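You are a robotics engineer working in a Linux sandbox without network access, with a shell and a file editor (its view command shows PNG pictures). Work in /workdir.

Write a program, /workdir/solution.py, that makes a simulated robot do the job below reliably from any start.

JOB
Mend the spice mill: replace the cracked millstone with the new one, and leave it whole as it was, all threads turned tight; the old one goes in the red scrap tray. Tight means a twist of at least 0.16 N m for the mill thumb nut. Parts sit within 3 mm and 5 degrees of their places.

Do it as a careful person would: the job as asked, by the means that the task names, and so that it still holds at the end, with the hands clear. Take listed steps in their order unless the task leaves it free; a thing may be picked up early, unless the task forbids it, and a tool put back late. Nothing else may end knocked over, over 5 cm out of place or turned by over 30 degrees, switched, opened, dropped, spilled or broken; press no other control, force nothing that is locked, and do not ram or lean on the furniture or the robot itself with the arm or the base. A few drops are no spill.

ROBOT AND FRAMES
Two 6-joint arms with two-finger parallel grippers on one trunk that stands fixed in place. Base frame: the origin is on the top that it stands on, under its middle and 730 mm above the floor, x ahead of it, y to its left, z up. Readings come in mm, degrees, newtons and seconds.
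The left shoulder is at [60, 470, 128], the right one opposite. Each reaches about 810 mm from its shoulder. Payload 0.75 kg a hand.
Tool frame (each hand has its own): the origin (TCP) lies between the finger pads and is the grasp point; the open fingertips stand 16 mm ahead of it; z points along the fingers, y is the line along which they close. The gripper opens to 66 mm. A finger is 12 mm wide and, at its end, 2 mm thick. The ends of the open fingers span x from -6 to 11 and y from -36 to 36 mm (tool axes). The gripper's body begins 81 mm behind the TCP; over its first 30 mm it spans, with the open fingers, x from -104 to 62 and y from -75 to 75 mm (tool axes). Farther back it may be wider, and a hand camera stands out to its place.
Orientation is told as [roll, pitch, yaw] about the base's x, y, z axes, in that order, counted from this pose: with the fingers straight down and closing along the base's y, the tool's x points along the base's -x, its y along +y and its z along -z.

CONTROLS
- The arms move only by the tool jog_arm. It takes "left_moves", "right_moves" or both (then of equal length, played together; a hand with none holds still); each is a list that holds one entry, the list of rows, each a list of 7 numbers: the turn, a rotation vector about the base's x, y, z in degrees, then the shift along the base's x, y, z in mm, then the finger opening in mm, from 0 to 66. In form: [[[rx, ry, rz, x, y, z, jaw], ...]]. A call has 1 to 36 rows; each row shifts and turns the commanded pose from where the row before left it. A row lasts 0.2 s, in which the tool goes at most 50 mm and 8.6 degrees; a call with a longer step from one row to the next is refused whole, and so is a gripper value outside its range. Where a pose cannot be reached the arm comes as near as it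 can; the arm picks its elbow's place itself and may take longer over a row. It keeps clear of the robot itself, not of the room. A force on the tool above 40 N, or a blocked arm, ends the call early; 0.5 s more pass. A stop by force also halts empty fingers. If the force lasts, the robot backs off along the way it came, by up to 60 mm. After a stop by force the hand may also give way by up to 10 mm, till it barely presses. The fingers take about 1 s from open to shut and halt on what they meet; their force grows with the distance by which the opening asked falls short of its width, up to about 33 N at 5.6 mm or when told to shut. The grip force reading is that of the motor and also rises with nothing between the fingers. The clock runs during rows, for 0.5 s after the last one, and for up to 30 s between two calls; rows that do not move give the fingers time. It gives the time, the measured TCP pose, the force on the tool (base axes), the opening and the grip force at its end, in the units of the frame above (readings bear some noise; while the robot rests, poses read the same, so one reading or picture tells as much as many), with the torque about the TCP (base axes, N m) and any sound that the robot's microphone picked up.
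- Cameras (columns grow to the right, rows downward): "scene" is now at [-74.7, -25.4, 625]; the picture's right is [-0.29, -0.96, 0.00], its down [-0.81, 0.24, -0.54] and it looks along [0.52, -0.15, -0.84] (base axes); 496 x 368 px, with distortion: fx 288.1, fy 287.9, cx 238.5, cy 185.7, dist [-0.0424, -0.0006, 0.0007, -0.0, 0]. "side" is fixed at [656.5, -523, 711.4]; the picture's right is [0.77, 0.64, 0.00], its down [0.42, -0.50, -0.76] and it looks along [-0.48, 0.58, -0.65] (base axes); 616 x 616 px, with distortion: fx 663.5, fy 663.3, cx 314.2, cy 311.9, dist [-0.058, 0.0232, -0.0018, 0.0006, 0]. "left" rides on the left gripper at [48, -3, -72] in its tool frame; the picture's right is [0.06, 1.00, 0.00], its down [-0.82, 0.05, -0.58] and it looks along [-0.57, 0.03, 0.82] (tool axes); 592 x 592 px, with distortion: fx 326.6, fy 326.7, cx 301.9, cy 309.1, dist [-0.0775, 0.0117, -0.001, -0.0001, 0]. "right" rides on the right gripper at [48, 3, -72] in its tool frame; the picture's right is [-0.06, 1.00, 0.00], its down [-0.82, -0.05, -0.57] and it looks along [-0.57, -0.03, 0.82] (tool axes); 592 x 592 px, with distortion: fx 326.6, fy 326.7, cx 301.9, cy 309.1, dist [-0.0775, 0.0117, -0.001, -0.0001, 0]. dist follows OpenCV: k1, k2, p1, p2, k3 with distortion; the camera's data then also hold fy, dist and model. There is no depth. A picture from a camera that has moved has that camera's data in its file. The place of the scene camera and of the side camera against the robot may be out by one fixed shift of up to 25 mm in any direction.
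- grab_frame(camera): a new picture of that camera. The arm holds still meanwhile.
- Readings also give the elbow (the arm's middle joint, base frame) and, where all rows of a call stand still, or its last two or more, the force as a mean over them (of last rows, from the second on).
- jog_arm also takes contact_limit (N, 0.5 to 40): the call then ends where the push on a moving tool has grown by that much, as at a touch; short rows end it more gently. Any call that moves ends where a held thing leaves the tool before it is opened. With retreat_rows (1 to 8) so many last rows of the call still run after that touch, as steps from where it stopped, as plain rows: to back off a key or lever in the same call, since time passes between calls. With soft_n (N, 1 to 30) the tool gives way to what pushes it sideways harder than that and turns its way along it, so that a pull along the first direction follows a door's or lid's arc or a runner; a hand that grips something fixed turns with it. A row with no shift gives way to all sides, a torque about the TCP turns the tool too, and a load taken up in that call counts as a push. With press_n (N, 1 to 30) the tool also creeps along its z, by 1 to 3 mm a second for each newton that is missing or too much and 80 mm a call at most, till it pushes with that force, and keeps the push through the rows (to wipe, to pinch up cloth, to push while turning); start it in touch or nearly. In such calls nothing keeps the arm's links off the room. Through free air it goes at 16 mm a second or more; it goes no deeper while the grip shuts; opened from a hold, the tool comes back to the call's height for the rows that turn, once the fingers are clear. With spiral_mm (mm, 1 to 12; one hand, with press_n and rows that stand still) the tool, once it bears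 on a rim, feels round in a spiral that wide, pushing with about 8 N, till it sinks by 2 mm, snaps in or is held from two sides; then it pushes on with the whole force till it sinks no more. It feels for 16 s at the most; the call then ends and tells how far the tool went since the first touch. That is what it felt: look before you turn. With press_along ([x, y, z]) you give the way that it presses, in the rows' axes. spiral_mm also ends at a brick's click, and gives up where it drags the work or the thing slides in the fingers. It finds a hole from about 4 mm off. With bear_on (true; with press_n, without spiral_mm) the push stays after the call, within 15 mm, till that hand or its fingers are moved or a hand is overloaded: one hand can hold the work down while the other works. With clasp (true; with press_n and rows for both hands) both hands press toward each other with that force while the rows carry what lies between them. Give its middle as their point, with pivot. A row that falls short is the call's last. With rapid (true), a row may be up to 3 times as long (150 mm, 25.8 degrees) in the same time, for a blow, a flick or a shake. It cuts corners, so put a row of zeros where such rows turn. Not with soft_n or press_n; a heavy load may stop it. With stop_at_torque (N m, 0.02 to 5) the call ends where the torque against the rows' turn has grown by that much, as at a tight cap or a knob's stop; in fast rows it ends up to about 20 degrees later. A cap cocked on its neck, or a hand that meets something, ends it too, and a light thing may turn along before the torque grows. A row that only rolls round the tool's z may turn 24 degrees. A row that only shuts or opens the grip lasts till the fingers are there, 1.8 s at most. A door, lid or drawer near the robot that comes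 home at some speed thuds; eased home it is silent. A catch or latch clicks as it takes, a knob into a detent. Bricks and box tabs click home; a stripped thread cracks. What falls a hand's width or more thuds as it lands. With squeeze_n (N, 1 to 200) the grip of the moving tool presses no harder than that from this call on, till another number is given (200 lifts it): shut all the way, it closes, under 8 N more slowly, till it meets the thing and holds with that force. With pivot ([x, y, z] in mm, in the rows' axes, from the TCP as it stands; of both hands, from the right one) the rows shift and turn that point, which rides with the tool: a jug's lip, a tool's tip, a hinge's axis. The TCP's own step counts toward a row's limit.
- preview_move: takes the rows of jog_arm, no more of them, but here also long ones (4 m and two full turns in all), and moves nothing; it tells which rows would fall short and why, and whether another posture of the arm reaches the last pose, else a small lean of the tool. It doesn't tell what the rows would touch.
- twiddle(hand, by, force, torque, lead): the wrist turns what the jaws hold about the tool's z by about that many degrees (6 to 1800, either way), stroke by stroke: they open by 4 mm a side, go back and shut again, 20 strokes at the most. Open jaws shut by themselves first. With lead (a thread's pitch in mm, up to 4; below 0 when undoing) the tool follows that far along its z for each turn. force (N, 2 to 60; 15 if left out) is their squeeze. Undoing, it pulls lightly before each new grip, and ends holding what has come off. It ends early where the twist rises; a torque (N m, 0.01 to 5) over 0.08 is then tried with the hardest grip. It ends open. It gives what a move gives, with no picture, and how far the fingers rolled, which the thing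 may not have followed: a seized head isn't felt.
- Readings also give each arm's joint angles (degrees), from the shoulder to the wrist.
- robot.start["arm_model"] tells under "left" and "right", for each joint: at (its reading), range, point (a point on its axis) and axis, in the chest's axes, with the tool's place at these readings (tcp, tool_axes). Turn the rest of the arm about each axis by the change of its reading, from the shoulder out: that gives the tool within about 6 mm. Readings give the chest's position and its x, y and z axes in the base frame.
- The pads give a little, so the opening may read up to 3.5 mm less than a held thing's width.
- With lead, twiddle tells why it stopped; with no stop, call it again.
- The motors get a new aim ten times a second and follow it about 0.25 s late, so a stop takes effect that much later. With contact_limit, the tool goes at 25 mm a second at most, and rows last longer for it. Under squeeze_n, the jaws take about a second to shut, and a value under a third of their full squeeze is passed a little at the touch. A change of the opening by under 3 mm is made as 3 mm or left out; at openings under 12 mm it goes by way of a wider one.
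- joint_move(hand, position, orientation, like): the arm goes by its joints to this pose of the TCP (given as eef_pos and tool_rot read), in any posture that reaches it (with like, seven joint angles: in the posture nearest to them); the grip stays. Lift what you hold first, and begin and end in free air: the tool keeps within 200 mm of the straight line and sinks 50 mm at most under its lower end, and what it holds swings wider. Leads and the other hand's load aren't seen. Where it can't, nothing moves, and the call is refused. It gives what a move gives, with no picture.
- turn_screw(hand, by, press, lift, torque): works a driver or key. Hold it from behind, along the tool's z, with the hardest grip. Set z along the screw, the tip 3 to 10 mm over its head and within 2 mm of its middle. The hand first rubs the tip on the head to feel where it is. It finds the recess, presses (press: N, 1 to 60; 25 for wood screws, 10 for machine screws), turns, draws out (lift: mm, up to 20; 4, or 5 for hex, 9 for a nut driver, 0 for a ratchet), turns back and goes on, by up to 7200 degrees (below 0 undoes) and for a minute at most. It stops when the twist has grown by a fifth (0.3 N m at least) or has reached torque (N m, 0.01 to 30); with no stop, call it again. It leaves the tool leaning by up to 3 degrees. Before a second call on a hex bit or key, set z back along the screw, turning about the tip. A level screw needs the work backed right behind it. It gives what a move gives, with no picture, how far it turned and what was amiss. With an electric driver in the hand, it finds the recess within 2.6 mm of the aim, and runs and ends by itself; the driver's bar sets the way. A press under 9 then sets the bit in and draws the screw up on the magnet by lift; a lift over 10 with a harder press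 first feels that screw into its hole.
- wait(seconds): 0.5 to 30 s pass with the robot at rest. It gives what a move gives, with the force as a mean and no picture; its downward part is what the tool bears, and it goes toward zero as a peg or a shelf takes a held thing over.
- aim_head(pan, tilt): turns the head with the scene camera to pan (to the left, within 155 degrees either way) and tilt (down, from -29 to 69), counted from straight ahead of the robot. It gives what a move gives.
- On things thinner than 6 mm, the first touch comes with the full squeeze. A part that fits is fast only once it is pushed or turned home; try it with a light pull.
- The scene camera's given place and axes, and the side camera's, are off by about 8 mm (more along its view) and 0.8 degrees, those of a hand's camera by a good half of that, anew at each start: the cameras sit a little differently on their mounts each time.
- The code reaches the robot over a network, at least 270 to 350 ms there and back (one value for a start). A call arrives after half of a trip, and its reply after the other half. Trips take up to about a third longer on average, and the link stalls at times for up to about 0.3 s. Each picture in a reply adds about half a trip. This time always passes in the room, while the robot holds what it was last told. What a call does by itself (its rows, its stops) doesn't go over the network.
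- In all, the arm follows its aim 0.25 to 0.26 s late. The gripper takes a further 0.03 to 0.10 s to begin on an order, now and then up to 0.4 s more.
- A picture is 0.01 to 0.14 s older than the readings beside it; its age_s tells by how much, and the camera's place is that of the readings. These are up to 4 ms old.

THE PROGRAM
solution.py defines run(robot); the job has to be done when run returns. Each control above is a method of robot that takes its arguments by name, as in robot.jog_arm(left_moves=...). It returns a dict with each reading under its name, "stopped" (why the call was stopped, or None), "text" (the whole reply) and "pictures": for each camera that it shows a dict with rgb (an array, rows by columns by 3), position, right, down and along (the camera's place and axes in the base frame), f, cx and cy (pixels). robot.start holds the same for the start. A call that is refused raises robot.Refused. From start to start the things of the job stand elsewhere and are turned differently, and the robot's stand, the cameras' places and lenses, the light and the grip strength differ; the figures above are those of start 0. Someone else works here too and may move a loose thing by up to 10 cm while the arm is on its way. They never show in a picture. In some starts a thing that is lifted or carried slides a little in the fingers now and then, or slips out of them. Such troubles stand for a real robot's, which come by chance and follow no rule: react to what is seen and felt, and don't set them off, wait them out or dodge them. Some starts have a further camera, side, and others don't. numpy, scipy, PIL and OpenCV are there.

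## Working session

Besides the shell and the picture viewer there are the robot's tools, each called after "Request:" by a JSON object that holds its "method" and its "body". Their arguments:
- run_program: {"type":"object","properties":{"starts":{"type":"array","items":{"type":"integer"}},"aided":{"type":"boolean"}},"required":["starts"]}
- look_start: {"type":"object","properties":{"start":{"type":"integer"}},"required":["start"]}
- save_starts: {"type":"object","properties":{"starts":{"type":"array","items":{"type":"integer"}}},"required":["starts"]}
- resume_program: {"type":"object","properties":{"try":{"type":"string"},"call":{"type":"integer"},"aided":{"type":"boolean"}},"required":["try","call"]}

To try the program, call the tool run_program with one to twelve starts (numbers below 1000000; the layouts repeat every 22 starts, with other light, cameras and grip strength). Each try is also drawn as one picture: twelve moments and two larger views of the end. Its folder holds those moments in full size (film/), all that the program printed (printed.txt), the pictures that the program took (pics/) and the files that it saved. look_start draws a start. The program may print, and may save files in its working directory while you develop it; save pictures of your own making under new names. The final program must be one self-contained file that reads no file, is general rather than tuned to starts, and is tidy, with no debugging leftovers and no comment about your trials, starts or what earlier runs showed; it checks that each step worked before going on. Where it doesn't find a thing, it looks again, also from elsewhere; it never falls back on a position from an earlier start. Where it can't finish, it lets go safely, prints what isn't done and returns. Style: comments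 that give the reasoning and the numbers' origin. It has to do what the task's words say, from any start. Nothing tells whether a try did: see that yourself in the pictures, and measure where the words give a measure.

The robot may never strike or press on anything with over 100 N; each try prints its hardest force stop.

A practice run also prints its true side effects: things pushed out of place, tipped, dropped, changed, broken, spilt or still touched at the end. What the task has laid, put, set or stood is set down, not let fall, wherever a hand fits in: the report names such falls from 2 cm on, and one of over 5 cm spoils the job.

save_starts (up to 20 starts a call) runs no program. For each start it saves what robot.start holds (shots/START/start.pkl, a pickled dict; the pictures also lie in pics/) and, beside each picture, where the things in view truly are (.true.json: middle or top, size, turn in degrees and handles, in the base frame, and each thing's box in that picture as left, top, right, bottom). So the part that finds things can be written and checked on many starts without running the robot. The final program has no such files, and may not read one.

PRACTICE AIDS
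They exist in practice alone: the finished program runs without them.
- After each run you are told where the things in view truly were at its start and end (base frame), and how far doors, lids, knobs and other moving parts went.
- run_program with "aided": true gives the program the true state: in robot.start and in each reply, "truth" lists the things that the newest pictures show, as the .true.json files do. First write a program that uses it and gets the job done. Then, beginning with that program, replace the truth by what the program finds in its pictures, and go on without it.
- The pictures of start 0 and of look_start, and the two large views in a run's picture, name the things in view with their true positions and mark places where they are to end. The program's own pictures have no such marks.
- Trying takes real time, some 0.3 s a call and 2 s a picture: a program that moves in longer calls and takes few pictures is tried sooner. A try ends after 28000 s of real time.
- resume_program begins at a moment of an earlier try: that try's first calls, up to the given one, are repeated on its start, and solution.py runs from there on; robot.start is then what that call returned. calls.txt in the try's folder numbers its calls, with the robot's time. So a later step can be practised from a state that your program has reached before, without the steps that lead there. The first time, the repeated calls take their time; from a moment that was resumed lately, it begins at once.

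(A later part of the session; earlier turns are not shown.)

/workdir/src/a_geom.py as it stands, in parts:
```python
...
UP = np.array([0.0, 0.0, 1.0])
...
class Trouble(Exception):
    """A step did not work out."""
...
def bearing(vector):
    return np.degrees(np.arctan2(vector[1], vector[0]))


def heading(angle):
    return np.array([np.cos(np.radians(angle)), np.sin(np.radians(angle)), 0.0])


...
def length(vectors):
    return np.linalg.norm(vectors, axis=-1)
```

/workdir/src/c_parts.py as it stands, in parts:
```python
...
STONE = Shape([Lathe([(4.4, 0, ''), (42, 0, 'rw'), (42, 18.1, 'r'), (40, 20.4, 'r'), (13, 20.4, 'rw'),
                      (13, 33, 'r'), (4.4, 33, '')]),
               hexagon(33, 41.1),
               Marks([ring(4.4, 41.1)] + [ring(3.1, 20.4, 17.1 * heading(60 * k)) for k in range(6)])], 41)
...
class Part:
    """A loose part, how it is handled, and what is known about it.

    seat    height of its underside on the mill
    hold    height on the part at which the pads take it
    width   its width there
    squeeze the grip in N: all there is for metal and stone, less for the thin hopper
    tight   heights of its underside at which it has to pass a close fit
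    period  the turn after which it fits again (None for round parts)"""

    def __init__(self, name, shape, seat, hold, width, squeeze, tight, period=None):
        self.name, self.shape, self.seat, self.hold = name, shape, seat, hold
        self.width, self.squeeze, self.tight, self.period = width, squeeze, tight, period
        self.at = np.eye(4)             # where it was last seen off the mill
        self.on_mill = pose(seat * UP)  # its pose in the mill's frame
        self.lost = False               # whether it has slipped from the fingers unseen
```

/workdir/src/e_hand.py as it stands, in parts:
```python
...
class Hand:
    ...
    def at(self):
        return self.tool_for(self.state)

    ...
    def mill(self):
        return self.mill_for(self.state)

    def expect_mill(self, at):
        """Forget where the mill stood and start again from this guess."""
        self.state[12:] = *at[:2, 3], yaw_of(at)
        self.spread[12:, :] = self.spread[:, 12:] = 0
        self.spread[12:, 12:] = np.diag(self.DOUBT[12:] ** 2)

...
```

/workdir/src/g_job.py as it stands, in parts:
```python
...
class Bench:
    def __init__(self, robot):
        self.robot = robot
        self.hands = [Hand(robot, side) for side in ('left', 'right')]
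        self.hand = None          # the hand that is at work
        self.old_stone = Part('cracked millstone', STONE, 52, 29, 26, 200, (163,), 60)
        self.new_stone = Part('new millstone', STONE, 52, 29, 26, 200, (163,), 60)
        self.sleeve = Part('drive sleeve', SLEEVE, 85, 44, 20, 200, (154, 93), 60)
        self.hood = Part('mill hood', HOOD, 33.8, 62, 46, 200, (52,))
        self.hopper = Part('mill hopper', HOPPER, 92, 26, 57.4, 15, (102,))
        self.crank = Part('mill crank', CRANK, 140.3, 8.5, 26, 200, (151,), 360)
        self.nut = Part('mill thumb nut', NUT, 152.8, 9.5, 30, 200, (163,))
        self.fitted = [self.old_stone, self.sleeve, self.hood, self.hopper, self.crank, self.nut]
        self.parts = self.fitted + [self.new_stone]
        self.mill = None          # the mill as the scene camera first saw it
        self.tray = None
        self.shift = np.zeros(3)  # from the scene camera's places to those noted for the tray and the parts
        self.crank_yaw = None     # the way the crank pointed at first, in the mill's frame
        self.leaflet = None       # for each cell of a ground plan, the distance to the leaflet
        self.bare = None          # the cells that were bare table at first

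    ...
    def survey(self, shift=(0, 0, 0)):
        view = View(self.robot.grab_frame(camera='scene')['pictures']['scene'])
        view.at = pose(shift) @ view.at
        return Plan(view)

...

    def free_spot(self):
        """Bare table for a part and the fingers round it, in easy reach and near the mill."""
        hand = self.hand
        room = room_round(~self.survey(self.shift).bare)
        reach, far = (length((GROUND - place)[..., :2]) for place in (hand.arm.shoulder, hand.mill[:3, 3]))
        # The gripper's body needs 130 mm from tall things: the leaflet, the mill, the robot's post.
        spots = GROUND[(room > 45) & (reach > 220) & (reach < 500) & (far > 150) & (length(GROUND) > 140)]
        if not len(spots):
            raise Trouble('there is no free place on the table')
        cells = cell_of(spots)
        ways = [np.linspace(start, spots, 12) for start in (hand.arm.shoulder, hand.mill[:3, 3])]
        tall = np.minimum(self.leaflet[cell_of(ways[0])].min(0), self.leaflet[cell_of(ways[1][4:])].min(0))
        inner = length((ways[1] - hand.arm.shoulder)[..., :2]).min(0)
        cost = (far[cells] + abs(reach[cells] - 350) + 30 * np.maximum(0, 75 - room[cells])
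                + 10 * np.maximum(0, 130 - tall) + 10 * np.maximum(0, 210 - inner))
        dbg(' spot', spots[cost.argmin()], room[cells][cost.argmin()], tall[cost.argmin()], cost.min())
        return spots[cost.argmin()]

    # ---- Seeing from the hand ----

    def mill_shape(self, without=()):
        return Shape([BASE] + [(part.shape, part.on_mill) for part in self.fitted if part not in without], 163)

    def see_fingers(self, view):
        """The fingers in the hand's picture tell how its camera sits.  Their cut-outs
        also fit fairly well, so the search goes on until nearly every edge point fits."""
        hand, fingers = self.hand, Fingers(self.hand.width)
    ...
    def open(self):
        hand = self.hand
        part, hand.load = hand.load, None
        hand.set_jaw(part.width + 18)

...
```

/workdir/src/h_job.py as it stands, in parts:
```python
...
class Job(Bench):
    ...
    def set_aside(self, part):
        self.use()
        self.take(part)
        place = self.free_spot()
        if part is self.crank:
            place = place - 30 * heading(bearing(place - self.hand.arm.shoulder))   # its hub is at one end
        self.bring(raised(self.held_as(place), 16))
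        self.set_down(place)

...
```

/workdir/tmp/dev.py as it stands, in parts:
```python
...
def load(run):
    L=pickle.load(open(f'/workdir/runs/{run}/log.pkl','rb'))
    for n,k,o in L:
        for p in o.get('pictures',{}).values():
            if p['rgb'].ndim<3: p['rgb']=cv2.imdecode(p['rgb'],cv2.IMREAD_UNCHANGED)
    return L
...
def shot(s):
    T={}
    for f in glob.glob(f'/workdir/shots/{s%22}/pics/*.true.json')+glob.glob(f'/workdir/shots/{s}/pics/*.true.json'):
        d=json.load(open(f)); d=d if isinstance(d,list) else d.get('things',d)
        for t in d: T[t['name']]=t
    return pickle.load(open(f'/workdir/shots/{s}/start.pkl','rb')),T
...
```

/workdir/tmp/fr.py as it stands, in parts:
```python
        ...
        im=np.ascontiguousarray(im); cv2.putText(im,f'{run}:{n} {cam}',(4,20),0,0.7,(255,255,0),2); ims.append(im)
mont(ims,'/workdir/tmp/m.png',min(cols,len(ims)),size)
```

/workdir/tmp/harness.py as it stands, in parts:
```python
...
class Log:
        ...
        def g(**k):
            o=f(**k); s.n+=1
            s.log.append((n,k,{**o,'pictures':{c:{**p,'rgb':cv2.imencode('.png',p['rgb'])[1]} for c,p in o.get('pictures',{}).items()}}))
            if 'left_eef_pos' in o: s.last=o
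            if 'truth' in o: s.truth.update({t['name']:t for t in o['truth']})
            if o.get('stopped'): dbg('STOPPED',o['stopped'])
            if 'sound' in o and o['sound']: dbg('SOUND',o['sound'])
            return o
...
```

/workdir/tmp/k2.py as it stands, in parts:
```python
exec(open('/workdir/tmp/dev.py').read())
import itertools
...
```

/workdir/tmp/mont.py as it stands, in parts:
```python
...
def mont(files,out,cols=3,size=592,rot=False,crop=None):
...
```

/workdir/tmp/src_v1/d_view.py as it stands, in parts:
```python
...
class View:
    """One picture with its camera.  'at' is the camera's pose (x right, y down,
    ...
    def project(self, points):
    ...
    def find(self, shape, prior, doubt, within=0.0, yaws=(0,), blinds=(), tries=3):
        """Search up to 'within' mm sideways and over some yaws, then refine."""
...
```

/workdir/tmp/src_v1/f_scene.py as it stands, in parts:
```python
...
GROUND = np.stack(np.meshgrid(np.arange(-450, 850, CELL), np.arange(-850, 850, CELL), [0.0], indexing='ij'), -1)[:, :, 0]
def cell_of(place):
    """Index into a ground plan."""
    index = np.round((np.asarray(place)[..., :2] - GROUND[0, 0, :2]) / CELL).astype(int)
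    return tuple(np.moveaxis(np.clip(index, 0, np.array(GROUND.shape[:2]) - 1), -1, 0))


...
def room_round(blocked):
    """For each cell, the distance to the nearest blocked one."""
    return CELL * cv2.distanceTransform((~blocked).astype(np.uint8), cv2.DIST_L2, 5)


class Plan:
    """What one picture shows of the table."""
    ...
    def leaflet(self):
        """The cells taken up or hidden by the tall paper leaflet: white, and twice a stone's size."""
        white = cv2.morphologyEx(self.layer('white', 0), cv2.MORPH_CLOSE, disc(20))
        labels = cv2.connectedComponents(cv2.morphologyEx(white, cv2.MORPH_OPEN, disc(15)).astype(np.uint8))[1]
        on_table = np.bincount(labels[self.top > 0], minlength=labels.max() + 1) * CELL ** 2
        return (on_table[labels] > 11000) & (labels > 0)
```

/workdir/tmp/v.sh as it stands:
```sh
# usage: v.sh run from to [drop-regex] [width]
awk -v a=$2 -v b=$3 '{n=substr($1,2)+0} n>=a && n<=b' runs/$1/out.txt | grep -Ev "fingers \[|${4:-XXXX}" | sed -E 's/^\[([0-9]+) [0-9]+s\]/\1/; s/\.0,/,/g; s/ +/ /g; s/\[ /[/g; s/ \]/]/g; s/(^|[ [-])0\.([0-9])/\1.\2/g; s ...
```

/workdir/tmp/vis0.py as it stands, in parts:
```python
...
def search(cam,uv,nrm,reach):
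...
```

Request:
{"method": "run_program", "body": {"starts": [4,7,10,11,12,13,14,15,16,17,18,19], "aided": true}}

```text
start 4: the program ran to its end; ended at 14 s after 7 calls; force stops 0; side effects: none; picture: runs/020_start4/film.png
truly, at the start (base frame, mm): spice mill base middle [154.0, 3.0, 82.0], turned -116.0 degrees; new millstone middle [195.0, 282.0, 31.0], turned 170.0 degrees; drive sleeve middle [154.0, 3.0, 118.0], turned -116.0 degrees; mill hood middle [154.0, 3.0, 68.0], turned -116.0 degrees; mill hopper middle [154.0, 3.0, 110.0], turned -116.0 degrees; mill crank middle [140.0, -27.0, 157.0], turned -116.0 degrees; mill thumb nut middle [154.0, 3.0, 161.0], turned -116.0 degrees; cracked millstone middle [154.0, 3.0, 73.0], turned -116.0 degrees; scrap top [84.0, -222.0, 4.0], turned -61.0 degrees; leaflet middle [466.0, -46.0, 133.0], turned -103.0 degrees; red scrap tray middle [84.0, -222.0, 15.0], turned -61.0 degrees; millstone board middle [148.0, 260.0, 5.0], turned -95.0 degrees
truly, at the end (base frame, mm): spice mill base middle [154.0, 3.0, 82.0], turned -116.0 degrees; new millstone middle [195.0, 282.0, 31.0], turned 170.0 degrees; drive sleeve middle [154.0, 3.0, 118.0], turned -116.0 degrees; mill hood middle [154.0, 3.0, 68.0], turned -116.0 degrees; mill hopper middle [154.0, 3.0, 110.0], turned -116.0 degrees; mill crank middle [140.0, -27.0, 157.0], turned -116.0 degrees; mill thumb nut middle [154.0, 3.0, 161.0], turned -116.0 degrees; cracked millstone middle [154.0, 3.0, 73.0], turned -116.0 degrees; scrap top [84.0, -222.0, 4.0], turned -61.0 degrees; millstone board middle [148.0, 260.0, 5.0], turned -95.0 degrees

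start 7: the program ran to its end; ended at 13 s after 7 calls; force stops 0; side effects: none; picture: runs/020_start7/film.png
truly, at the start (base frame, mm): spice mill base middle [190.0, -61.0, 82.0], turned 101.0 degrees; new millstone middle [15.0, -233.0, 26.0], turned -27.0 degrees; drive sleeve middle [190.0, -61.0, 118.0], turned 101.0 degrees; mill hood middle [190.0, -61.0, 68.0], turned 101.0 degrees; mill hopper middle [190.0, -61.0, 110.0], turned 101.0 degrees; mill crank middle [184.0, -28.0, 157.0], turned 101.0 degrees; mill thumb nut middle [190.0, -61.0, 161.0], turned 101.0 degrees; cracked millstone middle [190.0, -61.0, 73.0], turned 101.0 degrees; scrap top [145.0, 159.0, 4.0], turned 76.0 degrees; red scrap tray middle [145.0, 159.0, 15.0], turned 76.0 degrees; millstone board middle [109.0, -268.0, 5.0], turned 85.0 degrees
truly, at the end (base frame, mm): spice mill base middle [190.0, -61.0, 82.0], turned 101.0 degrees; new millstone middle [15.0, -233.0, 26.0], turned -27.0 degrees; drive sleeve middle [190.0, -61.0, 118.0], turned 101.0 degrees; mill hood middle [190.0, -61.0, 68.0], turned 101.0 degrees; mill hopper middle [190.0, -61.0, 110.0], turned 101.0 degrees; mill crank middle [184.0, -28.0, 157.0], turned 101.0 degrees; mill thumb nut middle [190.0, -61.0, 161.0], turned 101.0 degrees; cracked millstone middle [190.0, -61.0, 73.0], turned 101.0 degrees; scrap top [145.0, 159.0, 4.0], turned 76.0 degrees

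start 10: the program ran to its end; ended at 9 s after 6 calls; force stops 0; side effects: none; picture: runs/020_start10/film.png
truly, at the start (base frame, mm): spice mill base middle [171.0, -23.0, 82.0], turned -91.0 degrees; new millstone middle [201.0, 196.0, 28.0], turned -94.0 degrees; drive sleeve middle [171.0, -23.0, 118.0], turned -91.0 degrees; mill hood middle [171.0, -23.0, 68.0], turned -91.0 degrees; mill hopper middle [171.0, -23.0, 110.0], turned -91.0 degrees; mill crank middle [170.0, -56.0, 157.0], turned -91.0 degrees; mill thumb nut middle [171.0, -23.0, 161.0], turned -91.0 degrees; cracked millstone middle [171.0, -23.0, 73.0], turned -91.0 degrees; scrap top [92.0, -226.0, 4.0], turned -106.0 degrees; leaflet middle [472.0, -80.0, 133.0], turned -73.0 degrees; red scrap tray middle [92.0, -226.0, 15.0], turned -106.0 degrees
truly, at the end (base frame, mm): spice mill base middle [171.0, -23.0, 82.0], turned -91.0 degrees; new millstone middle [201.0, 196.0, 28.0], turned -94.0 degrees; drive sleeve middle [171.0, -23.0, 118.0], turned -91.0 degrees; mill hood middle [171.0, -23.0, 68.0], turned -91.0 degrees; mill hopper middle [171.0, -23.0, 110.0], turned -91.0 degrees; mill crank middle [170.0, -56.0, 157.0], turned -91.0 degrees; mill thumb nut middle [171.0, -23.0, 161.0], turned -91.0 degrees; cracked millstone middle [171.0, -23.0, 73.0], turned -91.0 degrees; scrap top [92.0, -226.0, 4.0], turned -106.0 degrees

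start 11: the program ran to its end; ended at 14 s after 7 calls; force stops 0; side effects: none; picture: runs/020_start11/film.png
truly, at the start (base frame, mm): spice mill base middle [176.0, -13.0, 82.0], turned 102.0 degrees; new millstone middle [27.0, -199.0, 31.0], turned -59.0 degrees; drive sleeve middle [176.0, -13.0, 118.0], turned 102.0 degrees; mill hood middle [176.0, -13.0, 68.0], turned 102.0 degrees; mill hopper middle [176.0, -13.0, 110.0], turned 102.0 degrees; mill crank middle [170.0, 19.0, 157.0], turned 102.0 degrees; mill thumb nut middle [176.0, -13.0, 161.0], turned 102.0 degrees; cracked millstone middle [176.0, -13.0, 73.0], turned 102.0 degrees; scrap top [124.0, 192.0, 4.0], turned 51.0 degrees; red scrap tray middle [124.0, 192.0, 15.0], turned 51.0 degrees; millstone board middle [39.0, -246.0, 5.0], turned 67.0 degrees
truly, at the end (base frame, mm): spice mill base middle [176.0, -13.0, 82.0], turned 102.0 degrees; new millstone middle [27.0, -199.0, 31.0], turned -59.0 degrees; drive sleeve middle [176.0, -13.0, 118.0], turned 102.0 degrees; mill hood middle [176.0, -13.0, 68.0], turned 102.0 degrees; mill hopper middle [176.0, -13.0, 110.0], turned 102.0 degrees; mill crank middle [170.0, 19.0, 157.0], turned 102.0 degrees; mill thumb nut middle [176.0, -13.0, 161.0], turned 102.0 degrees; cracked millstone middle [176.0, -13.0, 73.0], turned 102.0 degrees; scrap top [124.0, 192.0, 4.0], turned 51.0 degrees

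start 12: the program ran to its end; ended at 14 s after 7 calls; force stops 0; side effects: none; picture: runs/020_start12/film.png
truly, at the start (base frame, mm): spice mill base middle [237.0, -47.0, 82.0], turned 96.0 degrees; new millstone middle [133.0, -265.0, 31.0], turned 153.0 degrees; drive sleeve middle [237.0, -46.0, 118.0], turned 96.0 degrees; mill hood middle [237.0, -47.0, 68.0], turned 96.0 degrees; mill hopper middle [237.0, -47.0, 110.0], turned 96.0 degrees; mill crank middle [233.0, -14.0, 157.0], turned 97.0 degrees; mill thumb nut middle [237.0, -47.0, 161.0], turned 96.0 degrees; cracked millstone middle [237.0, -47.0, 73.0], turned 96.0 degrees; scrap top [190.0, 202.0, 4.0], turned 119.0 degrees; red scrap tray middle [190.0, 202.0, 15.0], turned 119.0 degrees; millstone board middle [175.0, -246.0, 5.0], turned 57.0 degrees
truly, at the end (base frame, mm): spice mill base middle [237.0, -47.0, 82.0], turned 96.0 degrees; new millstone middle [133.0, -265.0, 31.0], turned 153.0 degrees; drive sleeve middle [237.0, -46.0, 118.0], turned 96.0 degrees; mill hood middle [237.0, -47.0, 68.0], turned 96.0 degrees; mill hopper middle [237.0, -47.0, 110.0], turned 96.0 degrees; mill crank middle [233.0, -14.0, 157.0], turned 97.0 degrees; mill thumb nut middle [237.0, -47.0, 161.0], turned 96.0 degrees; cracked millstone middle [237.0, -47.0, 73.0], turned 96.0 degrees; scrap top [190.0, 202.0, 4.0], turned 119.0 degrees; millstone board middle [175.0, -246.0, 5.0], turned 57.0 degrees

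start 13: the program ran to its end; ended at 10 s after 6 calls; force stops 0; side effects: none; picture: runs/020_start13/film.png
truly, at the start (base frame, mm): spice mill base middle [362.0, -104.0, 82.0], turned 38.0 degrees; new millstone middle [87.0, -178.0, 31.0], turned -50.0 degrees; drive sleeve middle [362.0, -104.0, 118.0], turned 38.0 degrees; mill hood middle [362.0, -104.0, 68.0], turned 38.0 degrees; mill hopper middle [362.0, -104.0, 110.0], turned 38.0 degrees; mill crank middle [388.0, -83.0, 157.0], turned 38.0 degrees; mill thumb nut middle [362.0, -104.0, 161.0], turned 38.0 degrees; cracked millstone middle [362.0, -104.0, 73.0], turned 38.0 degrees; scrap top [526.0, 108.0, 4.0], turned 43.0 degrees; millstone board middle [140.0, -133.0, 5.0], turned 69.0 degrees; leaflet middle [157.0, 266.0, 133.0], turned 34.0 degrees
truly, at the end (base frame, mm): spice mill base middle [362.0, -104.0, 82.0], turned 38.0 degrees; new millstone middle [87.0, -178.0, 31.0], turned -50.0 degrees; drive sleeve middle [362.0, -104.0, 118.0], turned 38.0 degrees; mill hood middle [362.0, -104.0, 68.0], turned 38.0 degrees; mill hopper middle [362.0, -104.0, 110.0], turned 38.0 degrees; mill crank middle [388.0, -83.0, 157.0], turned 38.0 degrees; mill thumb nut middle [362.0, -104.0, 161.0], turned 38.0 degrees; cracked millstone middle [362.0, -104.0, 73.0], turned 38.0 degrees; scrap top [526.0, 108.0, 4.0], turned 43.0 degrees; leaflet middle [157.0, 266.0, 133.0], turned 34.0 degrees

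start 14: the program ran to its end; ended at 15 s after 8 calls; force stops 0; side effects: none; picture: runs/020_start14/film.png
truly, at the start (base frame, mm): spice mill base middle [133.0, 28.0, 82.0], turned -90.0 degrees; new millstone middle [226.0, 211.0, 31.0], turned 124.0 degrees; drive sleeve middle [133.0, 27.0, 118.0], turned -90.0 degrees; mill hood middle [133.0, 28.0, 68.0], turned -90.0 degrees; mill hopper middle [133.0, 28.0, 110.0], turned -90.0 degrees; mill crank middle [133.0, -6.0, 157.0], turned -89.0 degrees; mill thumb nut middle [133.0, 28.0, 161.0], turned -90.0 degrees; cracked millstone middle [133.0, 28.0, 73.0], turned -90.0 degrees; scrap top [106.0, -200.0, 4.0], turned -111.0 degrees; leaflet middle [459.0, 19.0, 133.0], turned -73.0 degrees; millstone board middle [163.0, 228.0, 5.0], turned -71.0 degrees; red scrap tray middle [106.0, -200.0, 15.0], turned -111.0 degrees
truly, at the end (base frame, mm): spice mill base middle [133.0, 28.0, 82.0], turned -90.0 degrees; new millstone middle [226.0, 211.0, 31.0], turned 124.0 degrees; drive sleeve middle [133.0, 27.0, 118.0], turned -90.0 degrees; mill hood middle [133.0, 28.0, 68.0], turned -90.0 degrees; mill hopper middle [133.0, 28.0, 110.0], turned -90.0 degrees; mill crank middle [133.0, -6.0, 157.0], turned -89.0 degrees; mill thumb nut middle [133.0, 28.0, 161.0], turned -90.0 degrees; cracked millstone middle [133.0, 28.0, 73.0], turned -90.0 degrees; scrap top [106.0, -200.0, 4.0], turned -111.0 degrees

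start 15: the program ran to its end; ended at 14 s after 7 calls; force stops 0; side effects: none; picture: runs/020_start15/film.png
truly, at the start (base frame, mm): spice mill base middle [185.0, -27.0, 82.0], turned 64.0 degrees; new millstone middle [17.0, -136.0, 26.0], turned 8.0 degrees; drive sleeve middle [185.0, -27.0, 118.0], turned 64.0 degrees; mill hood middle [185.0, -27.0, 68.0], turned 64.0 degrees; mill hopper middle [185.0, -27.0, 110.0], turned 64.0 degrees; mill crank middle [199.0, 3.0, 157.0], turned 64.0 degrees; mill thumb nut middle [185.0, -27.0, 161.0], turned 64.0 degrees; cracked millstone middle [185.0, -27.0, 73.0], turned 64.0 degrees; scrap top [106.0, 187.0, 4.0], turned 107.0 degrees; red scrap tray middle [106.0, 187.0, 15.0], turned 107.0 degrees; millstone board middle [108.0, -218.0, 5.0], turned 94.0 degrees
truly, at the end (base frame, mm): spice mill base middle [185.0, -27.0, 82.0], turned 64.0 degrees; new millstone middle [17.0, -136.0, 26.0], turned 8.0 degrees; drive sleeve middle [185.0, -27.0, 118.0], turned 64.0 degrees; mill hood middle [185.0, -27.0, 68.0], turned 64.0 degrees; mill hopper middle [185.0, -27.0, 110.0], turned 64.0 degrees; mill crank middle [199.0, 3.0, 157.0], turned 64.0 degrees; mill thumb nut middle [185.0, -27.0, 161.0], turned 64.0 degrees; cracked millstone middle [185.0, -27.0, 73.0], turned 64.0 degrees; scrap top [106.0, 187.0, 4.0], turned 107.0 degrees

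start 16: the program ran to its end; ended at 16 s after 8 calls; force stops 0; side effects: none; picture: runs/020_start16/film.png
truly, at the start (base frame, mm): spice mill base middle [146.0, -33.0, 82.0], turned 85.0 degrees; new millstone middle [83.0, -185.0, 27.0], turned -83.0 degrees; drive sleeve middle [146.0, -33.0, 118.0], turned 85.0 degrees; mill hood middle [146.0, -33.0, 68.0], turned 85.0 degrees; mill hopper middle [146.0, -33.0, 110.0], turned 85.0 degrees; mill crank middle [149.0, 0.0, 157.0], turned 85.0 degrees; mill thumb nut middle [146.0, -33.0, 161.0], turned 85.0 degrees; cracked millstone middle [146.0, -33.0, 73.0], turned 85.0 degrees; scrap top [134.0, 161.0, 4.0], turned 102.0 degrees; red scrap tray middle [134.0, 161.0, 15.0], turned 102.0 degrees; millstone board middle [105.0, -270.0, 5.0], turned 90.0 degrees
truly, at the end (base frame, mm): spice mill base middle [146.0, -33.0, 82.0], turned 85.0 degrees; new millstone middle [83.0, -185.0, 27.0], turned -83.0 degrees; drive sleeve middle [146.0, -33.0, 118.0], turned 85.0 degrees; mill hood middle [146.0, -33.0, 68.0], turned 85.0 degrees; mill hopper middle [146.0, -33.0, 110.0], turned 85.0 degrees; mill crank middle [149.0, 0.0, 157.0], turned 85.0 degrees; mill thumb nut middle [146.0, -33.0, 161.0], turned 85.0 degrees; cracked millstone middle [146.0, -33.0, 73.0], turned 85.0 degrees; scrap top [134.0, 161.0, 4.0], turned 102.0 degrees

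start 17: the program ran to its end; ended at 13 s after 7 calls; force stops 0; side effects: none; picture: runs/020_start17/film.png
truly, at the start (base frame, mm): spice mill base middle [165.0, -7.0, 82.0], turned -126.0 degrees; new millstone middle [211.0, 316.0, 27.0], turned 28.0 degrees; drive sleeve middle [165.0, -7.0, 118.0], turned -126.0 degrees; mill hood middle [165.0, -7.0, 68.0], turned -126.0 degrees; mill hopper middle [165.0, -7.0, 110.0], turned -126.0 degrees; mill crank middle [146.0, -34.0, 157.0], turned -126.0 degrees; mill thumb nut middle [165.0, -7.0, 161.0], turned -126.0 degrees; cracked millstone middle [165.0, -7.0, 73.0], turned -126.0 degrees; scrap top [86.0, -209.0, 4.0], turned -91.0 degrees; leaflet middle [472.0, -23.0, 133.0], turned -77.0 degrees; red scrap tray middle [86.0, -209.0, 15.0], turned -91.0 degrees; millstone board middle [144.0, 245.0, 5.0], turned -104.0 degrees
truly, at the end (base frame, mm): spice mill base middle [165.0, -7.0, 82.0], turned -126.0 degrees; new millstone middle [211.0, 316.0, 27.0], turned 28.0 degrees; drive sleeve middle [165.0, -7.0, 118.0], turned -126.0 degrees; mill hood middle [165.0, -7.0, 68.0], turned -126.0 degrees; mill hopper middle [165.0, -7.0, 110.0], turned -126.0 degrees; mill crank middle [146.0, -34.0, 157.0], turned -126.0 degrees; mill thumb nut middle [165.0, -7.0, 161.0], turned -126.0 degrees; cracked millstone middle [165.0, -7.0, 73.0], turned -126.0 degrees; scrap top [86.0, -209.0, 4.0], turned -91.0 degrees

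start 18: the program ran to its end; ended at 14 s after 7 calls; force stops 0; side effects: none; picture: runs/020_start18/film.png
truly, at the start (base frame, mm): spice mill base middle [170.0, -83.0, 82.0], turned 75.0 degrees; new millstone middle [154.0, -245.0, 31.0], turned 146.0 degrees; drive sleeve middle [170.0, -83.0, 118.0], turned 75.0 degrees; mill hood middle [170.0, -83.0, 68.0], turned 75.0 degrees; mill hopper middle [170.0, -83.0, 110.0], turned 75.0 degrees; mill crank middle [179.0, -50.0, 157.0], turned 76.0 degrees; mill thumb nut middle [170.0, -83.0, 161.0], turned 75.0 degrees; cracked millstone middle [170.0, -83.0, 73.0], turned 75.0 degrees; scrap top [173.0, 192.0, 4.0], turned 53.0 degrees; red scrap tray middle [173.0, 192.0, 15.0], turned 53.0 degrees; millstone board middle [108.0, -283.0, 5.0], turned 108.0 degrees
truly, at the end (base frame, mm): spice mill base middle [170.0, -83.0, 82.0], turned 75.0 degrees; new millstone middle [154.0, -245.0, 31.0], turned 146.0 degrees; drive sleeve middle [170.0, -83.0, 118.0], turned 75.0 degrees; mill hood middle [170.0, -83.0, 68.0], turned 75.0 degrees; mill hopper middle [170.0, -83.0, 110.0], turned 75.0 degrees; mill crank middle [179.0, -50.0, 157.0], turned 76.0 degrees; mill thumb nut middle [170.0, -83.0, 161.0], turned 75.0 degrees; cracked millstone middle [170.0, -83.0, 73.0], turned 75.0 degrees; scrap top [173.0, 192.0, 4.0], turned 53.0 degrees

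start 19: the program ran to its end; ended at 11 s after 8 calls; force stops 0; side effects: none; picture: runs/020_start19/film.png
truly, at the start (base frame, mm): spice mill base middle [149.0, 67.0, 82.0], turned 116.0 degrees; new millstone middle [132.0, -238.0, 31.0], turned -154.0 degrees; drive sleeve middle [149.0, 67.0, 118.0], turned 116.0 degrees; mill hood middle [149.0, 67.0, 68.0], turned 116.0 degrees; mill hopper middle [149.0, 67.0, 110.0], turned 116.0 degrees; mill crank middle [134.0, 97.0, 157.0], turned 116.0 degrees; mill thumb nut middle [149.0, 67.0, 161.0], turned 116.0 degrees; cracked millstone middle [149.0, 67.0, 73.0], turned 116.0 degrees; scrap top [179.0, 277.0, 4.0], turned 75.0 degrees; red scrap tray middle [179.0, 277.0, 15.0], turned 75.0 degrees
truly, at the end (base frame, mm): spice mill base middle [149.0, 67.0, 82.0], turned 116.0 degrees; new millstone middle [132.0, -238.0, 31.0], turned -154.0 degrees; drive sleeve middle [149.0, 67.0, 118.0], turned 116.0 degrees; mill hood middle [149.0, 67.0, 68.0], turned 116.0 degrees; mill hopper middle [149.0, 67.0, 110.0], turned 116.0 degrees; mill crank middle [134.0, 97.0, 157.0], turned 116.0 degrees; mill thumb nut middle [149.0, 67.0, 161.0], turned 116.0 degrees; cracked millstone middle [149.0, 67.0, 73.0], turned 116.0 degrees; scrap top [179.0, 277.0, 4.0], turned 75.0 degrees; red scrap tray middle [179.0, 277.0, 15.0], turned 75.0 degrees
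```

```bash
cd /workdir && cat > tmp/spots.py <<'E'
exec(open('tmp/dev.py').read())
def dbg(*a): pass
RUN={s:f'019_start{s}' for s in (0,1,2,9,3,5,6,8)}|{s:f'020_start{s}' for s in (4,7,10,11,12,13,14,15,16,17,18,19)}
ims=[]
for s in sorted(RUN):
    L=pickle.load(open(f'runs/{RUN[s]}/log.pkl','rb'))
    n,k,o=[x for x in L if x[0]=='grab_frame'][0]; p=o['pictures']['scene']; p['rgb']=cv2.imdecode(p['rgb'],-1)
    v=View(p); plan=Plan(v); st,T=shot(s)
    class R: start=st
    j=Job(R); m=plan.find(j.mill_shape([j.crank]),'brass',70,52,range(0,90,15)).at
    j.leaflet=room_round(plan.leaflet()); bare=plan.bare.copy()
    j.mill=m
    hand=min(j.hands,key=lambda h:length((m[:3,3]-h.arm.shoulder)[:2])+1000*(j.leaflet[cell_of(np.linspace(h.arm.shoulder,m[:3,3],30))].min()<30)); j.hand=hand; hand.expect_mill(m)
    class P: pass
    P.bare=bare; j.survey=lambda *a:P
    im=v.rgb.copy(); out=[]
    for part,r,h in ((j.nut,15,15),(j.crank,44,20),(j.hopper,29,36),(j.hood,50,45),(j.sleeve,12,66)):
        try: q=j.free_spot(part)
        except Trouble: out.append('NONE'); continue
        out.append(f'{q[:2].astype(int).tolist()} r{room_round(~bare)[cell_of(q)]:.0f} L{min(999,j.leaflet[cell_of(q)]):.0f} d{length((q-hand.arm.shoulder)[:2]):.0f} b{bearing(q-hand.arm.shoulder):.0f}')
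        e=v.at[:3,3]
        for z in np.linspace(0,h,5):
            c=e+(q+z*UP-e)*e[2]/(e[2]-z); bare[length((GROUND-c)[...,:2])<r+4]=False
        cv2.polylines(im,[v.project(q+r*np.array([heading(a) for a in range(0,360,20)])).astype(np.int32)],True,(255,0,255),2)
    print(s,hand.side[0],' | '.join(out)); cv2.putText(im,str(s),(5,30),0,1,(255,255,0),2); ims.append(im)
mont(ims,'tmp/m.png',5,380)
E
python3 - <<'E'
import re
s=open('/workdir/src/g_job.py').read()
a=s.index("    def free_spot(self):"); b=s.index("    # ---- Seeing from the hand ----")
s=s[:a]+'''    def free_spot(self, part):
        """Bare table for a part and the fingers round it, in easy reach and near the mill."""
        hand, shoulder = self.hand, self.hand.arm.shoulder
        room, need = room_round(~self.survey(self.shift).bare), max(part.radius + 22, 55)
        reach, far = (length((GROUND - place)[..., :2]) for place in (shoulder, hand.mill[:3, 3]))
        # The gripper's body needs 130 mm from tall things: the leaflet, the mill, the robot's post.
        # The waist stops at 175 degrees, so places right behind the shoulder are out.
        spots = GROUND[(room > need - 15) & (reach > 200) & (reach < 540) & (far > 150) & (length(GROUND) > 140)
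                       & (GROUND[..., 0] > shoulder[0] - 0.8 * reach)]
        if not len(spots):
            raise Trouble('there is no free place on the table')
        cells = cell_of(spots)
        ways = [np.linspace(start, spots, 12) for start in (shoulder, hand.mill[:3, 3])]
        tall = np.minimum(self.leaflet[cell_of(ways[0])].min(0), self.leaflet[cell_of(ways[1][4:])].min(0))
        inner = length((ways[1] - shoulder)[..., :2]).min(0)
        cost = (far[cells] + abs(reach[cells] - 350) + 30 * np.maximum(0, need - room[cells])
                + 10 * np.maximum(0, 130 - tall) + 10 * np.maximum(0, 210 - inner))
        dbg(' spot', spots[cost.argmin()], room[cells][cost.argmin()], tall[cost.argmin()], cost.min())
        return spots[cost.argmin()]

'''+s[b:]
s=s.replace('''Part('cracked millstone', STONE, 52, 29, 26, 200, (163,), 60)''','''Part('cracked millstone', STONE, 42, 52, 29, 26, 200, (163,), 60)''')
s=s.replace('''Part('new millstone', STONE, 52,''','''Part('new millstone', STONE, 42, 52,''')
s=s.replace('''SLEEVE, 85,''','''SLEEVE, 12.4, 85,''').replace("HOOD, 33.8,","HOOD, 49.8, 33.8,").replace("HOPPER, 92,","HOPPER, 28.7, 92,").replace("CRANK, 140.3,","CRANK, 45, 140.3,").replace("NUT, 152.8,","NUT, 14.9, 152.8,")
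open('/workdir/src/g_job.py','w').write(s)
s=open('/workdir/src/c_parts.py').read()
s=s.replace("    seat    height","    radius  half its greatest width\n    seat    height").replace("name, shape, seat, hold, width","name, shape, radius, seat, hold, width").replace("self.name, self.shape, self.seat, self.hold = name, shape, seat, hold","self.name, self.shape, self.radius, self.seat, self.hold = name, shape, radius, seat, hold")
open('/workdir/src/c_parts.py','w').write(s)
s=open('/workdir/src/h_job.py').read()
s=s.replace("self.free_spot()","self.free_spot(part)")
open('/workdir/src/h_job.py','w').write(s)
E
python3 tmp/spots.py
```

```text
0 r [265, -195] r55 L458 d343 b53 | [5, -140] r69 L230 d335 b99 | [220, -255] r56 L458 d268 b53 | [-95, -205] r72 L261 d307 b120 | [265, -355] r55 L558 d235 b29
1 l [255, 195] r69 L130 d337 b-55 | [25, 140] r80 L349 d332 b-96 | [-55, 205] r55 L440 d289 b-113 | [310, 365] r73 L154 d271 b-23 | [390, 495] r59 L251 d331 b4
2 l [60, 130] r66 L157 d340 b-90 | [10, 200] r67 L130 d274 b-100 | [265, 360] r55 L430 d233 b-28 | [-70, 295] r74 L159 d218 b-127 | [265, 470] r55 L496 d205 b0
3 l [30, 140] r55 L159 d332 b-95 | [-20, 210] r67 L131 d272 b-107 | [265, 160] r49 L395 d372 b-57 | [245, 375] r73 L428 d208 b-27 | [270, 275] r49 L425 d287 b-43
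4 l [55, 130] r73 L329 d340 b-91 | [240, 145] r68 L151 d371 b-61 | [-15, 140] r55 L401 d338 b-103 | [315, 285] r72 L137 d315 b-36 | [20, 235] r56 L387 d238 b-100
5 r [35, -140] r55 L282 d331 b94 | [-50, -135] r70 L248 d353 b108 | [25, -215] r55 L343 d257 b98 | [-130, -230] r74 L330 d306 b128 | [265, -190] r49 L477 d347 b54
6 r [10, -140] r59 L347 d334 b99 | [260, -340] r68 L168 d239 b33 | [-25, -210] r55 L379 d273 b108 | [300, -465] r72 L263 d240 b1 | [270, -150] r56 L85 d383 b57
7 r [265, -200] r55 L337 d339 b53 | [250, -285] r68 L339 d265 b44 | [65, -135] r60 L125 d335 b89 | [-70, -305] r73 L131 d210 b128 | [265, -395] r55 L411 d218 b20
8 r [55, -135] r64 L285 d335 b91 | [10, -210] r68 L344 d265 b101 | [285, -345] r55 L198 d257 b29 | [340, -465] r73 L293 d280 b1 | [295, 5] r57 L90 d530 b64
9 r [200, -195] r55 L140 d308 b63 | [225, -280] r67 L138 d252 b49 | [255, -390] r56 L197 d211 b22 | [310, -510] r70 L285 d253 b-9 | [300, 10] r63 L95 d537 b63
10 r [255, -180] r56 L141 d350 b56 | [295, -265] r70 L130 d312 b41 | [-15, -140] r51 L387 d338 b103 | [335, -390] r73 L144 d286 b16 | [225, -340] r56 L215 d210 b38
11 l [-10, 140] r56 L242 d337 b-102 | [-90, 165] r68 L211 d340 b-116 | [-20, 245] r55 L317 d239 b-110 | [-195, 230] r73 L250 d350 b-137 | [-100, 285] r55 L324 d245 b-131
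12 r [105, -120] r61 L190 d353 b83 | [45, -180] r67 L131 d290 b93 | [305, -185] r56 L392 d376 b49 | [290, -330] r73 L401 d269 b31 | [130, 55] r54 L205 d530 b82
13 r [250, -200] r55 L332 d330 b55 | [240, -25] r71 L182 d480 b68 | [235, -275] r56 L384 d262 b48 | [-15, -140] r74 L226 d339 b103 | [150, -275] r55 L368 d215 b65
14 l [15, 140] r67 L288 d333 b-98 | [0, 225] r67 L303 d252 b-104 | [-45, 135] r45 L349 d351 b-107 | [240, 365] r74 L172 d208 b-30 | [265, -15] r55 L88 d526 b-67
15 r [255, -175] r59 L335 d354 b57 | [255, -265] r70 L320 d283 b46 | [270, -375] r55 L357 d231 b24 | [260, -495] r70 L396 d202 b-7 | [-5, -240] r55 L64 d239 b106
16 r [220, -150] r58 L311 d358 b63 | [250, -235] r68 L358 d302 b51 | [275, -105] r49 L368 d424 b60 | [245, -360] r72 L395 d215 b31 | [-10, -265] r55 L138 d217 b109
17 r [225, -155] r55 L166 d356 b62 | [280, -230] r68 L130 d326 b47 | [320, -340] r59 L137 d291 b27 | [375, -460] r73 L216 d315 b2 | [215, -310] r55 L213 d223 b46
18 r [15, -140] r76 L160 d333 b98 | [-35, -215] r68 L124 d272 b110 | [265, -210] r55 L423 d331 b52 | [250, -340] r70 L433 d230 b34 | [240, 35] r60 L352 d536 b70
19 l [45, 170] r57 L132 d300 b-93 | [-10, 235] r67 L132 d245 b-107 | [270, 150] r45 L353 d383 b-57 | [-95, 325] r72 L159 d212 b-137 | [260, 405] r55 L443 d210 b-18
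```

View /workdir/tmp/m.png

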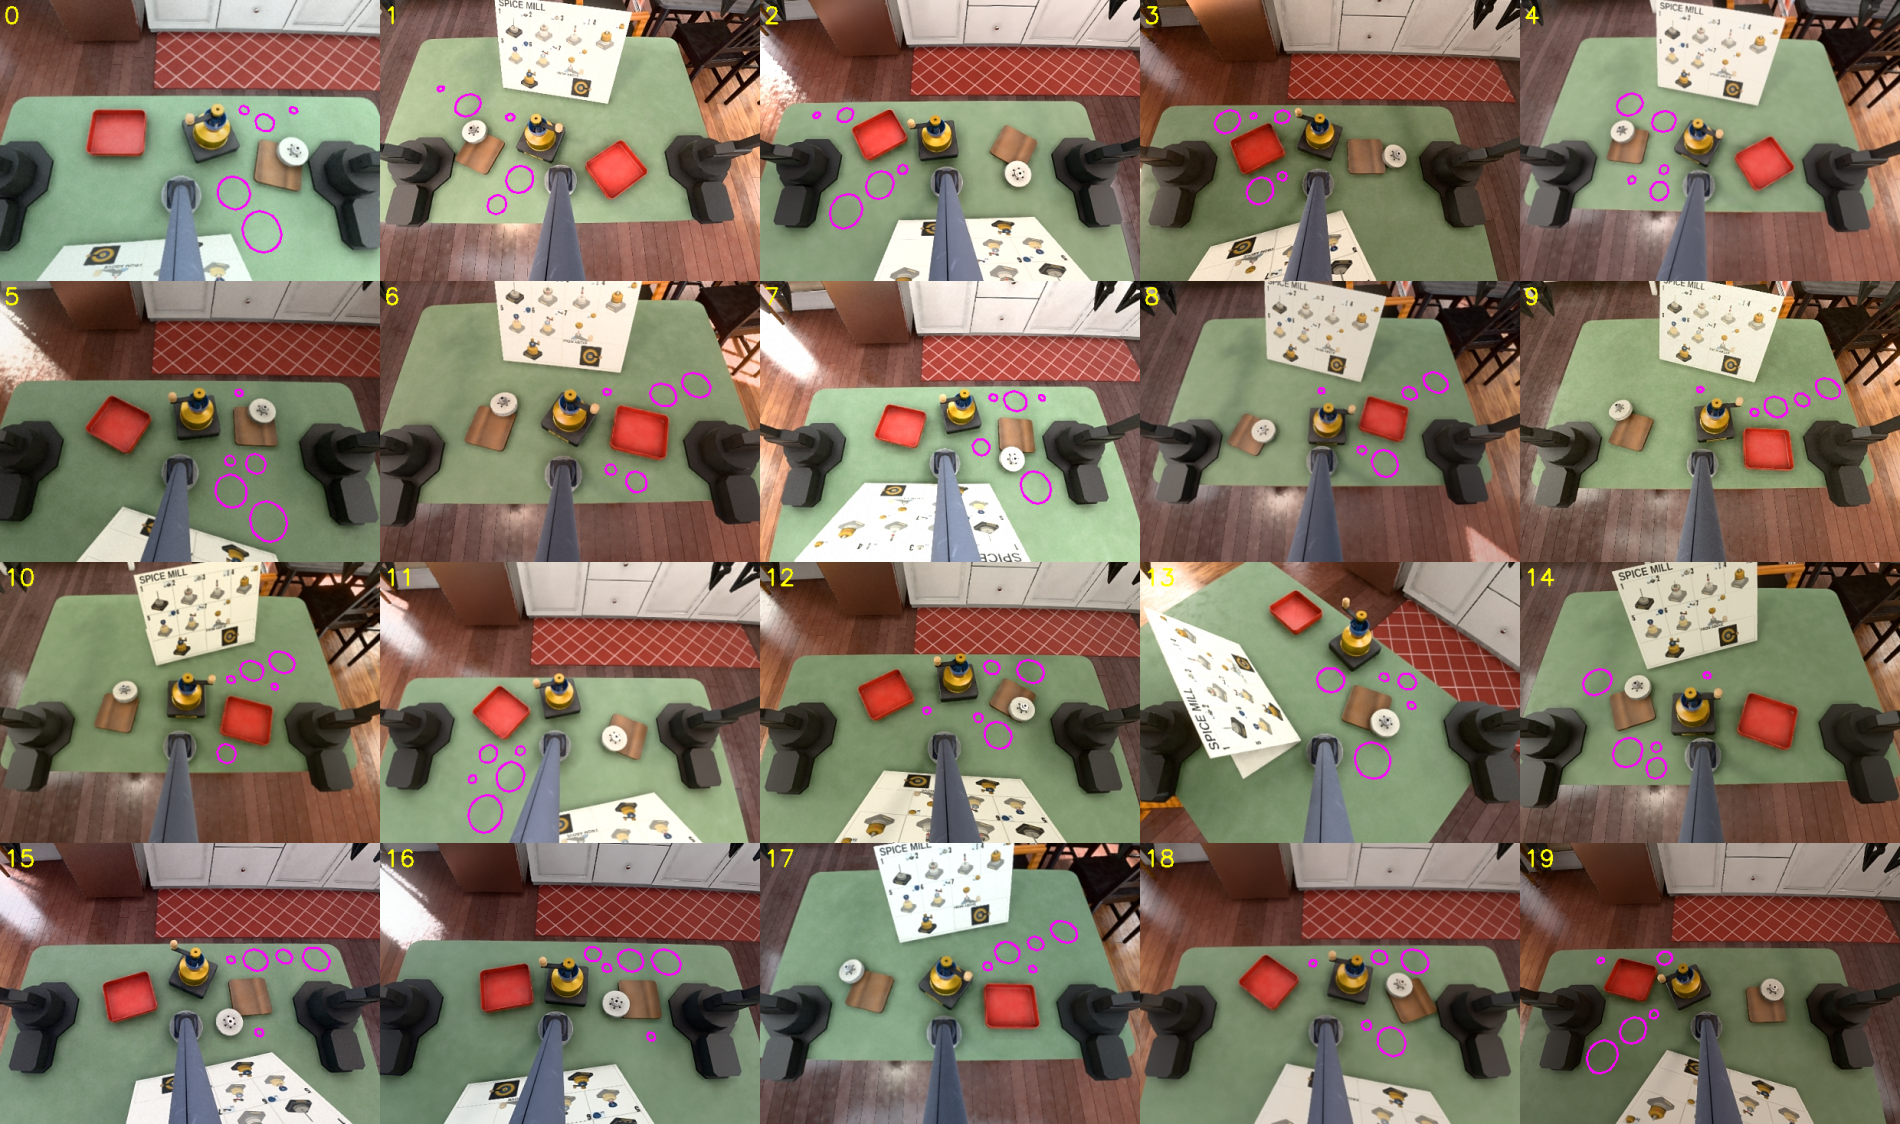

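```bash
cd /workdir && for r in 0 1 2 9 3 5 6 8; do sh tmp/v.sh 019_start$r 0 900 "rise" 110 | grep -B2 -A1 " again" | sed "s/^/$r: /" | sed -E 's/\[([^ ]+ [^ ]+ )([^ ]+) [^]]*\]/[\1\2]/' | awk '{printf "%s | ", $0; if ($2=="--") print ""}' | sed -E 's/\| [0-9]: /| /g' | cut -c1-260; echo; done | head -60
```

```text
9: 241 lower -.73 [.8 .8 1.7] [0 2 6] .47 | 242 lower -2.23 [1.8 .7 2.8] [0 2 7] -1.51 | 243 again -2.23 [2.1 .7 2.5] [-2 2 16] -2.73 | 243 touched .32 T[403,-520,34,-174,0] | 


5: 97 lower 8.4 [.2 -1.2 1] [2 -3 -1] 2.2 | 98 lower 6.9 [.2 -1 2.5] [0 -1 -1] .23 | 99 again 6.9 [.1 -.8 2.5] [1 -3 -1] -.99 | 99 touched 9.41 T[18,-144,18,139,5] | 

6: 447 lower 116.0 [.3 .1 1.2] [1 -2 2] 11.01 | 448 lower 109.0 [.1 -.1 6] [-1 0 -2] 5.69 | 449 again 109.0 [0 .1 1] [1 0 -3] 7.61 | 450 lower 102.0 [.4 -1 1.9] [1 -3 0] 6.18 | 451 lower 95.0 [.4 0 1.4] [1 -6 0] 5.71 | 452 lower 88.0 [.1 .2 2.8] [2 -4 0] 3.69 
6: 521 lower 121.0 [0 .2 1.9] [2 3 1] 5.0 | 522 lower 114.0 [-.1 0 3.5] [0 2 1] 2.43 | 523 again 114.0 [0 -.1 .9] [-1 -1 -1] 3.23 | 524 lower 107.0 [.3 1 1] [1 2 0] 2.66 | -- | 
6: 531 lower 90.41 [0 0 1.4] [0 2 2] 2.9 | 532 lower 88.91 [-.1 .1 2.8] [-1 -1 4] .98 | 533 again 88.91 [-.2 .1 -1] [0 0 0] 3.4 | 534 lower 87.41 [0 -.5 -2.8] [1 4 8] 2.43 | -- | 
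6: 537 lower 82.91 [0 0 1.6] [0 0 6] -.06 | 538 lower 81.41 [.2 .3 3.1] [1 -1 11] -2.35 | 539 again 81.41 [.2 .3 3] [-1 -2 13] -3.81 | 540 load sleeve [-.1 .1 .1] .83 183 [4.2 0 52.6] [-4 -.1] T[172,-21,118,-119,0] 1 | -- | 
6: 578 mill [0 0 -.7] .88 72 T[172,-21,82,-121,0] | 579 lower 160.93 [.8 .7 6.6] [0 0 1] 3.18 | 580 again 160.93 [.6 0 3.2] [0 0 0] 3.27 | 581 lower 153.93 [.6 -.3 -1.6] [1 2 1] 6.45 | -- | 
6: 754 mill [.1 .4 -.2] .77 608 T[172,-21,82,-121,0] | 755 lower 167.0 [-.6 -1.4 2.7] [-2 -3 -2] 7.41 | 756 again 167.0 [-.8 .3 1.4] [-1 -5 -3] 7.4 | 757 lower 165.5 [-.1 1.1 .2] [1 -1 -1] 4.82 | 

8: 406 lower 161.0 [-.2 .2 .6] [0 -3 -3] 19.98 | 407 lower 159.5 [-.2 -.8 2.7] [1 -5 -1] 17.57 | 408 again 159.5 [-.1 -.2 .2] [2 -6 -2] 18.69 | 409 lower 158.0 [-.1 0 .4] [0 -6 -3] 18.37 | -- | 
8: 412 lower 137.0 [.1 -.4 1.2] [1 -4 -2] 16.84 | 413 lower 130.0 [-.6 .7 4] [0 -1 -1] 5.69 | 414 again 130.0 [-.4 .3 2.3] [0 -2 -3] 5.37 | 415 lower 123.0 [.3 0 .1] [2 -1 -1] 6.4 | -- | 
8: 417 lower 109.0 [0 -.7 .4] [0 -3 0] 5.4 | 418 lower 102.0 [-.1 0 2.9] [1 -3 0] 2.72 | 419 again 102.0 [-.1 .2 -.2] [2 -2 -2] 4.38 | 420 lower 95.0 [.1 -.3 -.2] [1 -3 -1] 4.5 | -- | 
8: 485 lower 121.0 [.3 -.2 2.5] [0 2 0] 4.85 | 486 lower 114.0 [-.2 0 3.4] [0 0 0] 2.71 | 487 again 114.0 [-.2 .1 .9] [0 0 -1] 3.53 | 488 lower 107.0 [0 0 1.2] [1 0 0] 2.79 | -- | 
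8: 624 lower 91.0 [0 .5 1.4] [1 0 3] 3.31 | 625 lower 89.5 [0 0 2.8] [0 -4 6] 1.2 | 626 again 89.5 [0 -.2 2.5] [-2 -1 9] .09 | 627 load hopper [.2 .1 .3] .74 219 [.4 -.3 35.2] [1 .5] T[131,-20,110,-91,0] 1 | 
```

```bash
cd /workdir && python3 - <<'E'
import re,glob,numpy as np
for f in sorted(glob.glob('runs/019_start*/out.txt')):
    L=open(f).read().split('\n'); out=[]
    for i,l in enumerate(L):
        if ' touched ' in l:
            p=L[i-1]; nums=re.findall(r'\[([^\]]*)\]',p)
            z=float(l.split('touched ')[1].split()[0]); g=nums[1].split(); F=nums[2].split()
            F0=re.findall(r'\[([^\]]*)\]',[x for x in L[:i] if ' lower' in x][-4])[2].split()
            t=re.search(r'T\[(.*)\]',l).group(1).split(',')
            out.append(f'z{z:.1f} b{g[2]} F{F0[2]}>{F[2]} tilt{t[4]}')
    print(f[5:16],' | '.join(out))
E
for r in 0 1 2 9 3 5 6 8; do echo -n "$r: "; grep -E " break| pull" runs/019_start$r/out.txt | cut -c1-70 | tr '\n' ' '; echo; done
```

```text
019_start0/ z-2.6 b2. F0>15 tilt0 | z0.1 b0.6 F1>12 tilt1 | z-0.8 b2.7 F1>13 tilt0 | z-1.1 b0.9 F0>9 tilt0 | z0.6 b2.6 F0>14 tilt0
019_start1/ z-2.2 b1. F1>9 tilt0 | z-0.8 b2.7 F2>15 tilt0 | z-1.0 b2.5 F2>10 tilt0 | z-1.3 b2.2 F0>9 tilt0 | z-2.7 b2.3 F0>14 tilt0
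019_start2/ z-3.1 b2.2 F1>10 tilt0 | z-1.3 b0.7 F0>17 tilt1 | z-0.5 b1.5 F0>11 tilt0
019_start3/ z-1.5 b2. F1>12 tilt0 | z-0.1 b1.9 F0>16 tilt0 | z-1.4 b2.1 F2>10 tilt0 | z-0.4 b1.6 F1>10 tilt0 | z-1.2 b2.3 F0>14 tilt0
0: [29 66s]  break 0.06 28.7 [2 1 3] T[176,-84,161,148,0] [84 200s]  pull 7.38 -2.5 [ 0  0 -2] 
1: [30 73s]  break 0.05 28.3 [ 2 -3  8] T[148,65,161,-83,0] [82 206s]  pull 3.2 -4.6 [-1  3 -3] 
2: [31 70s]  break 0.06 28.2 [1 1 3] T[151,31,161,127,0] [82 204s]  pull 3.42 -5.5 [ 0  4 -2] 
9: [29 71s]  break 0.03 28.1 [0 1 3] T[153,-42,161,-49,0] [72 196s]  pull 4.0 -4.7 [ 1 -2 -3] 
3: [30 77s]  break 0.08 28.2 [ 2 -9  1] T[170,-5,161,96,0] [86 213s]  pull 3.68 -2.2 [ 0  1 -3] 
5: [30 73s]  break 0.04 28.2 [-1  0  0] T[176,-47,161,128,0] [83 210s]  pull 3.62 -7.6 [ 0 -4 -1] 
6: [29 73s]  break 0.08 28.1 [-1 -2  1] T[172,-20,161,-82,0] [79 206s]  pull 7.88 -2.1 [-1 -2 -3] 
8: [29 70s]  break 0.04 28.7 [0 2 1] T[131,-19,161,-52,0] [76 198s]  pull 5.07 -0.6 [ 0  1 -1] Traceback (most recent call last):
  File "<stdin>", line 8, in <module>
IndexError: list index out of range
```

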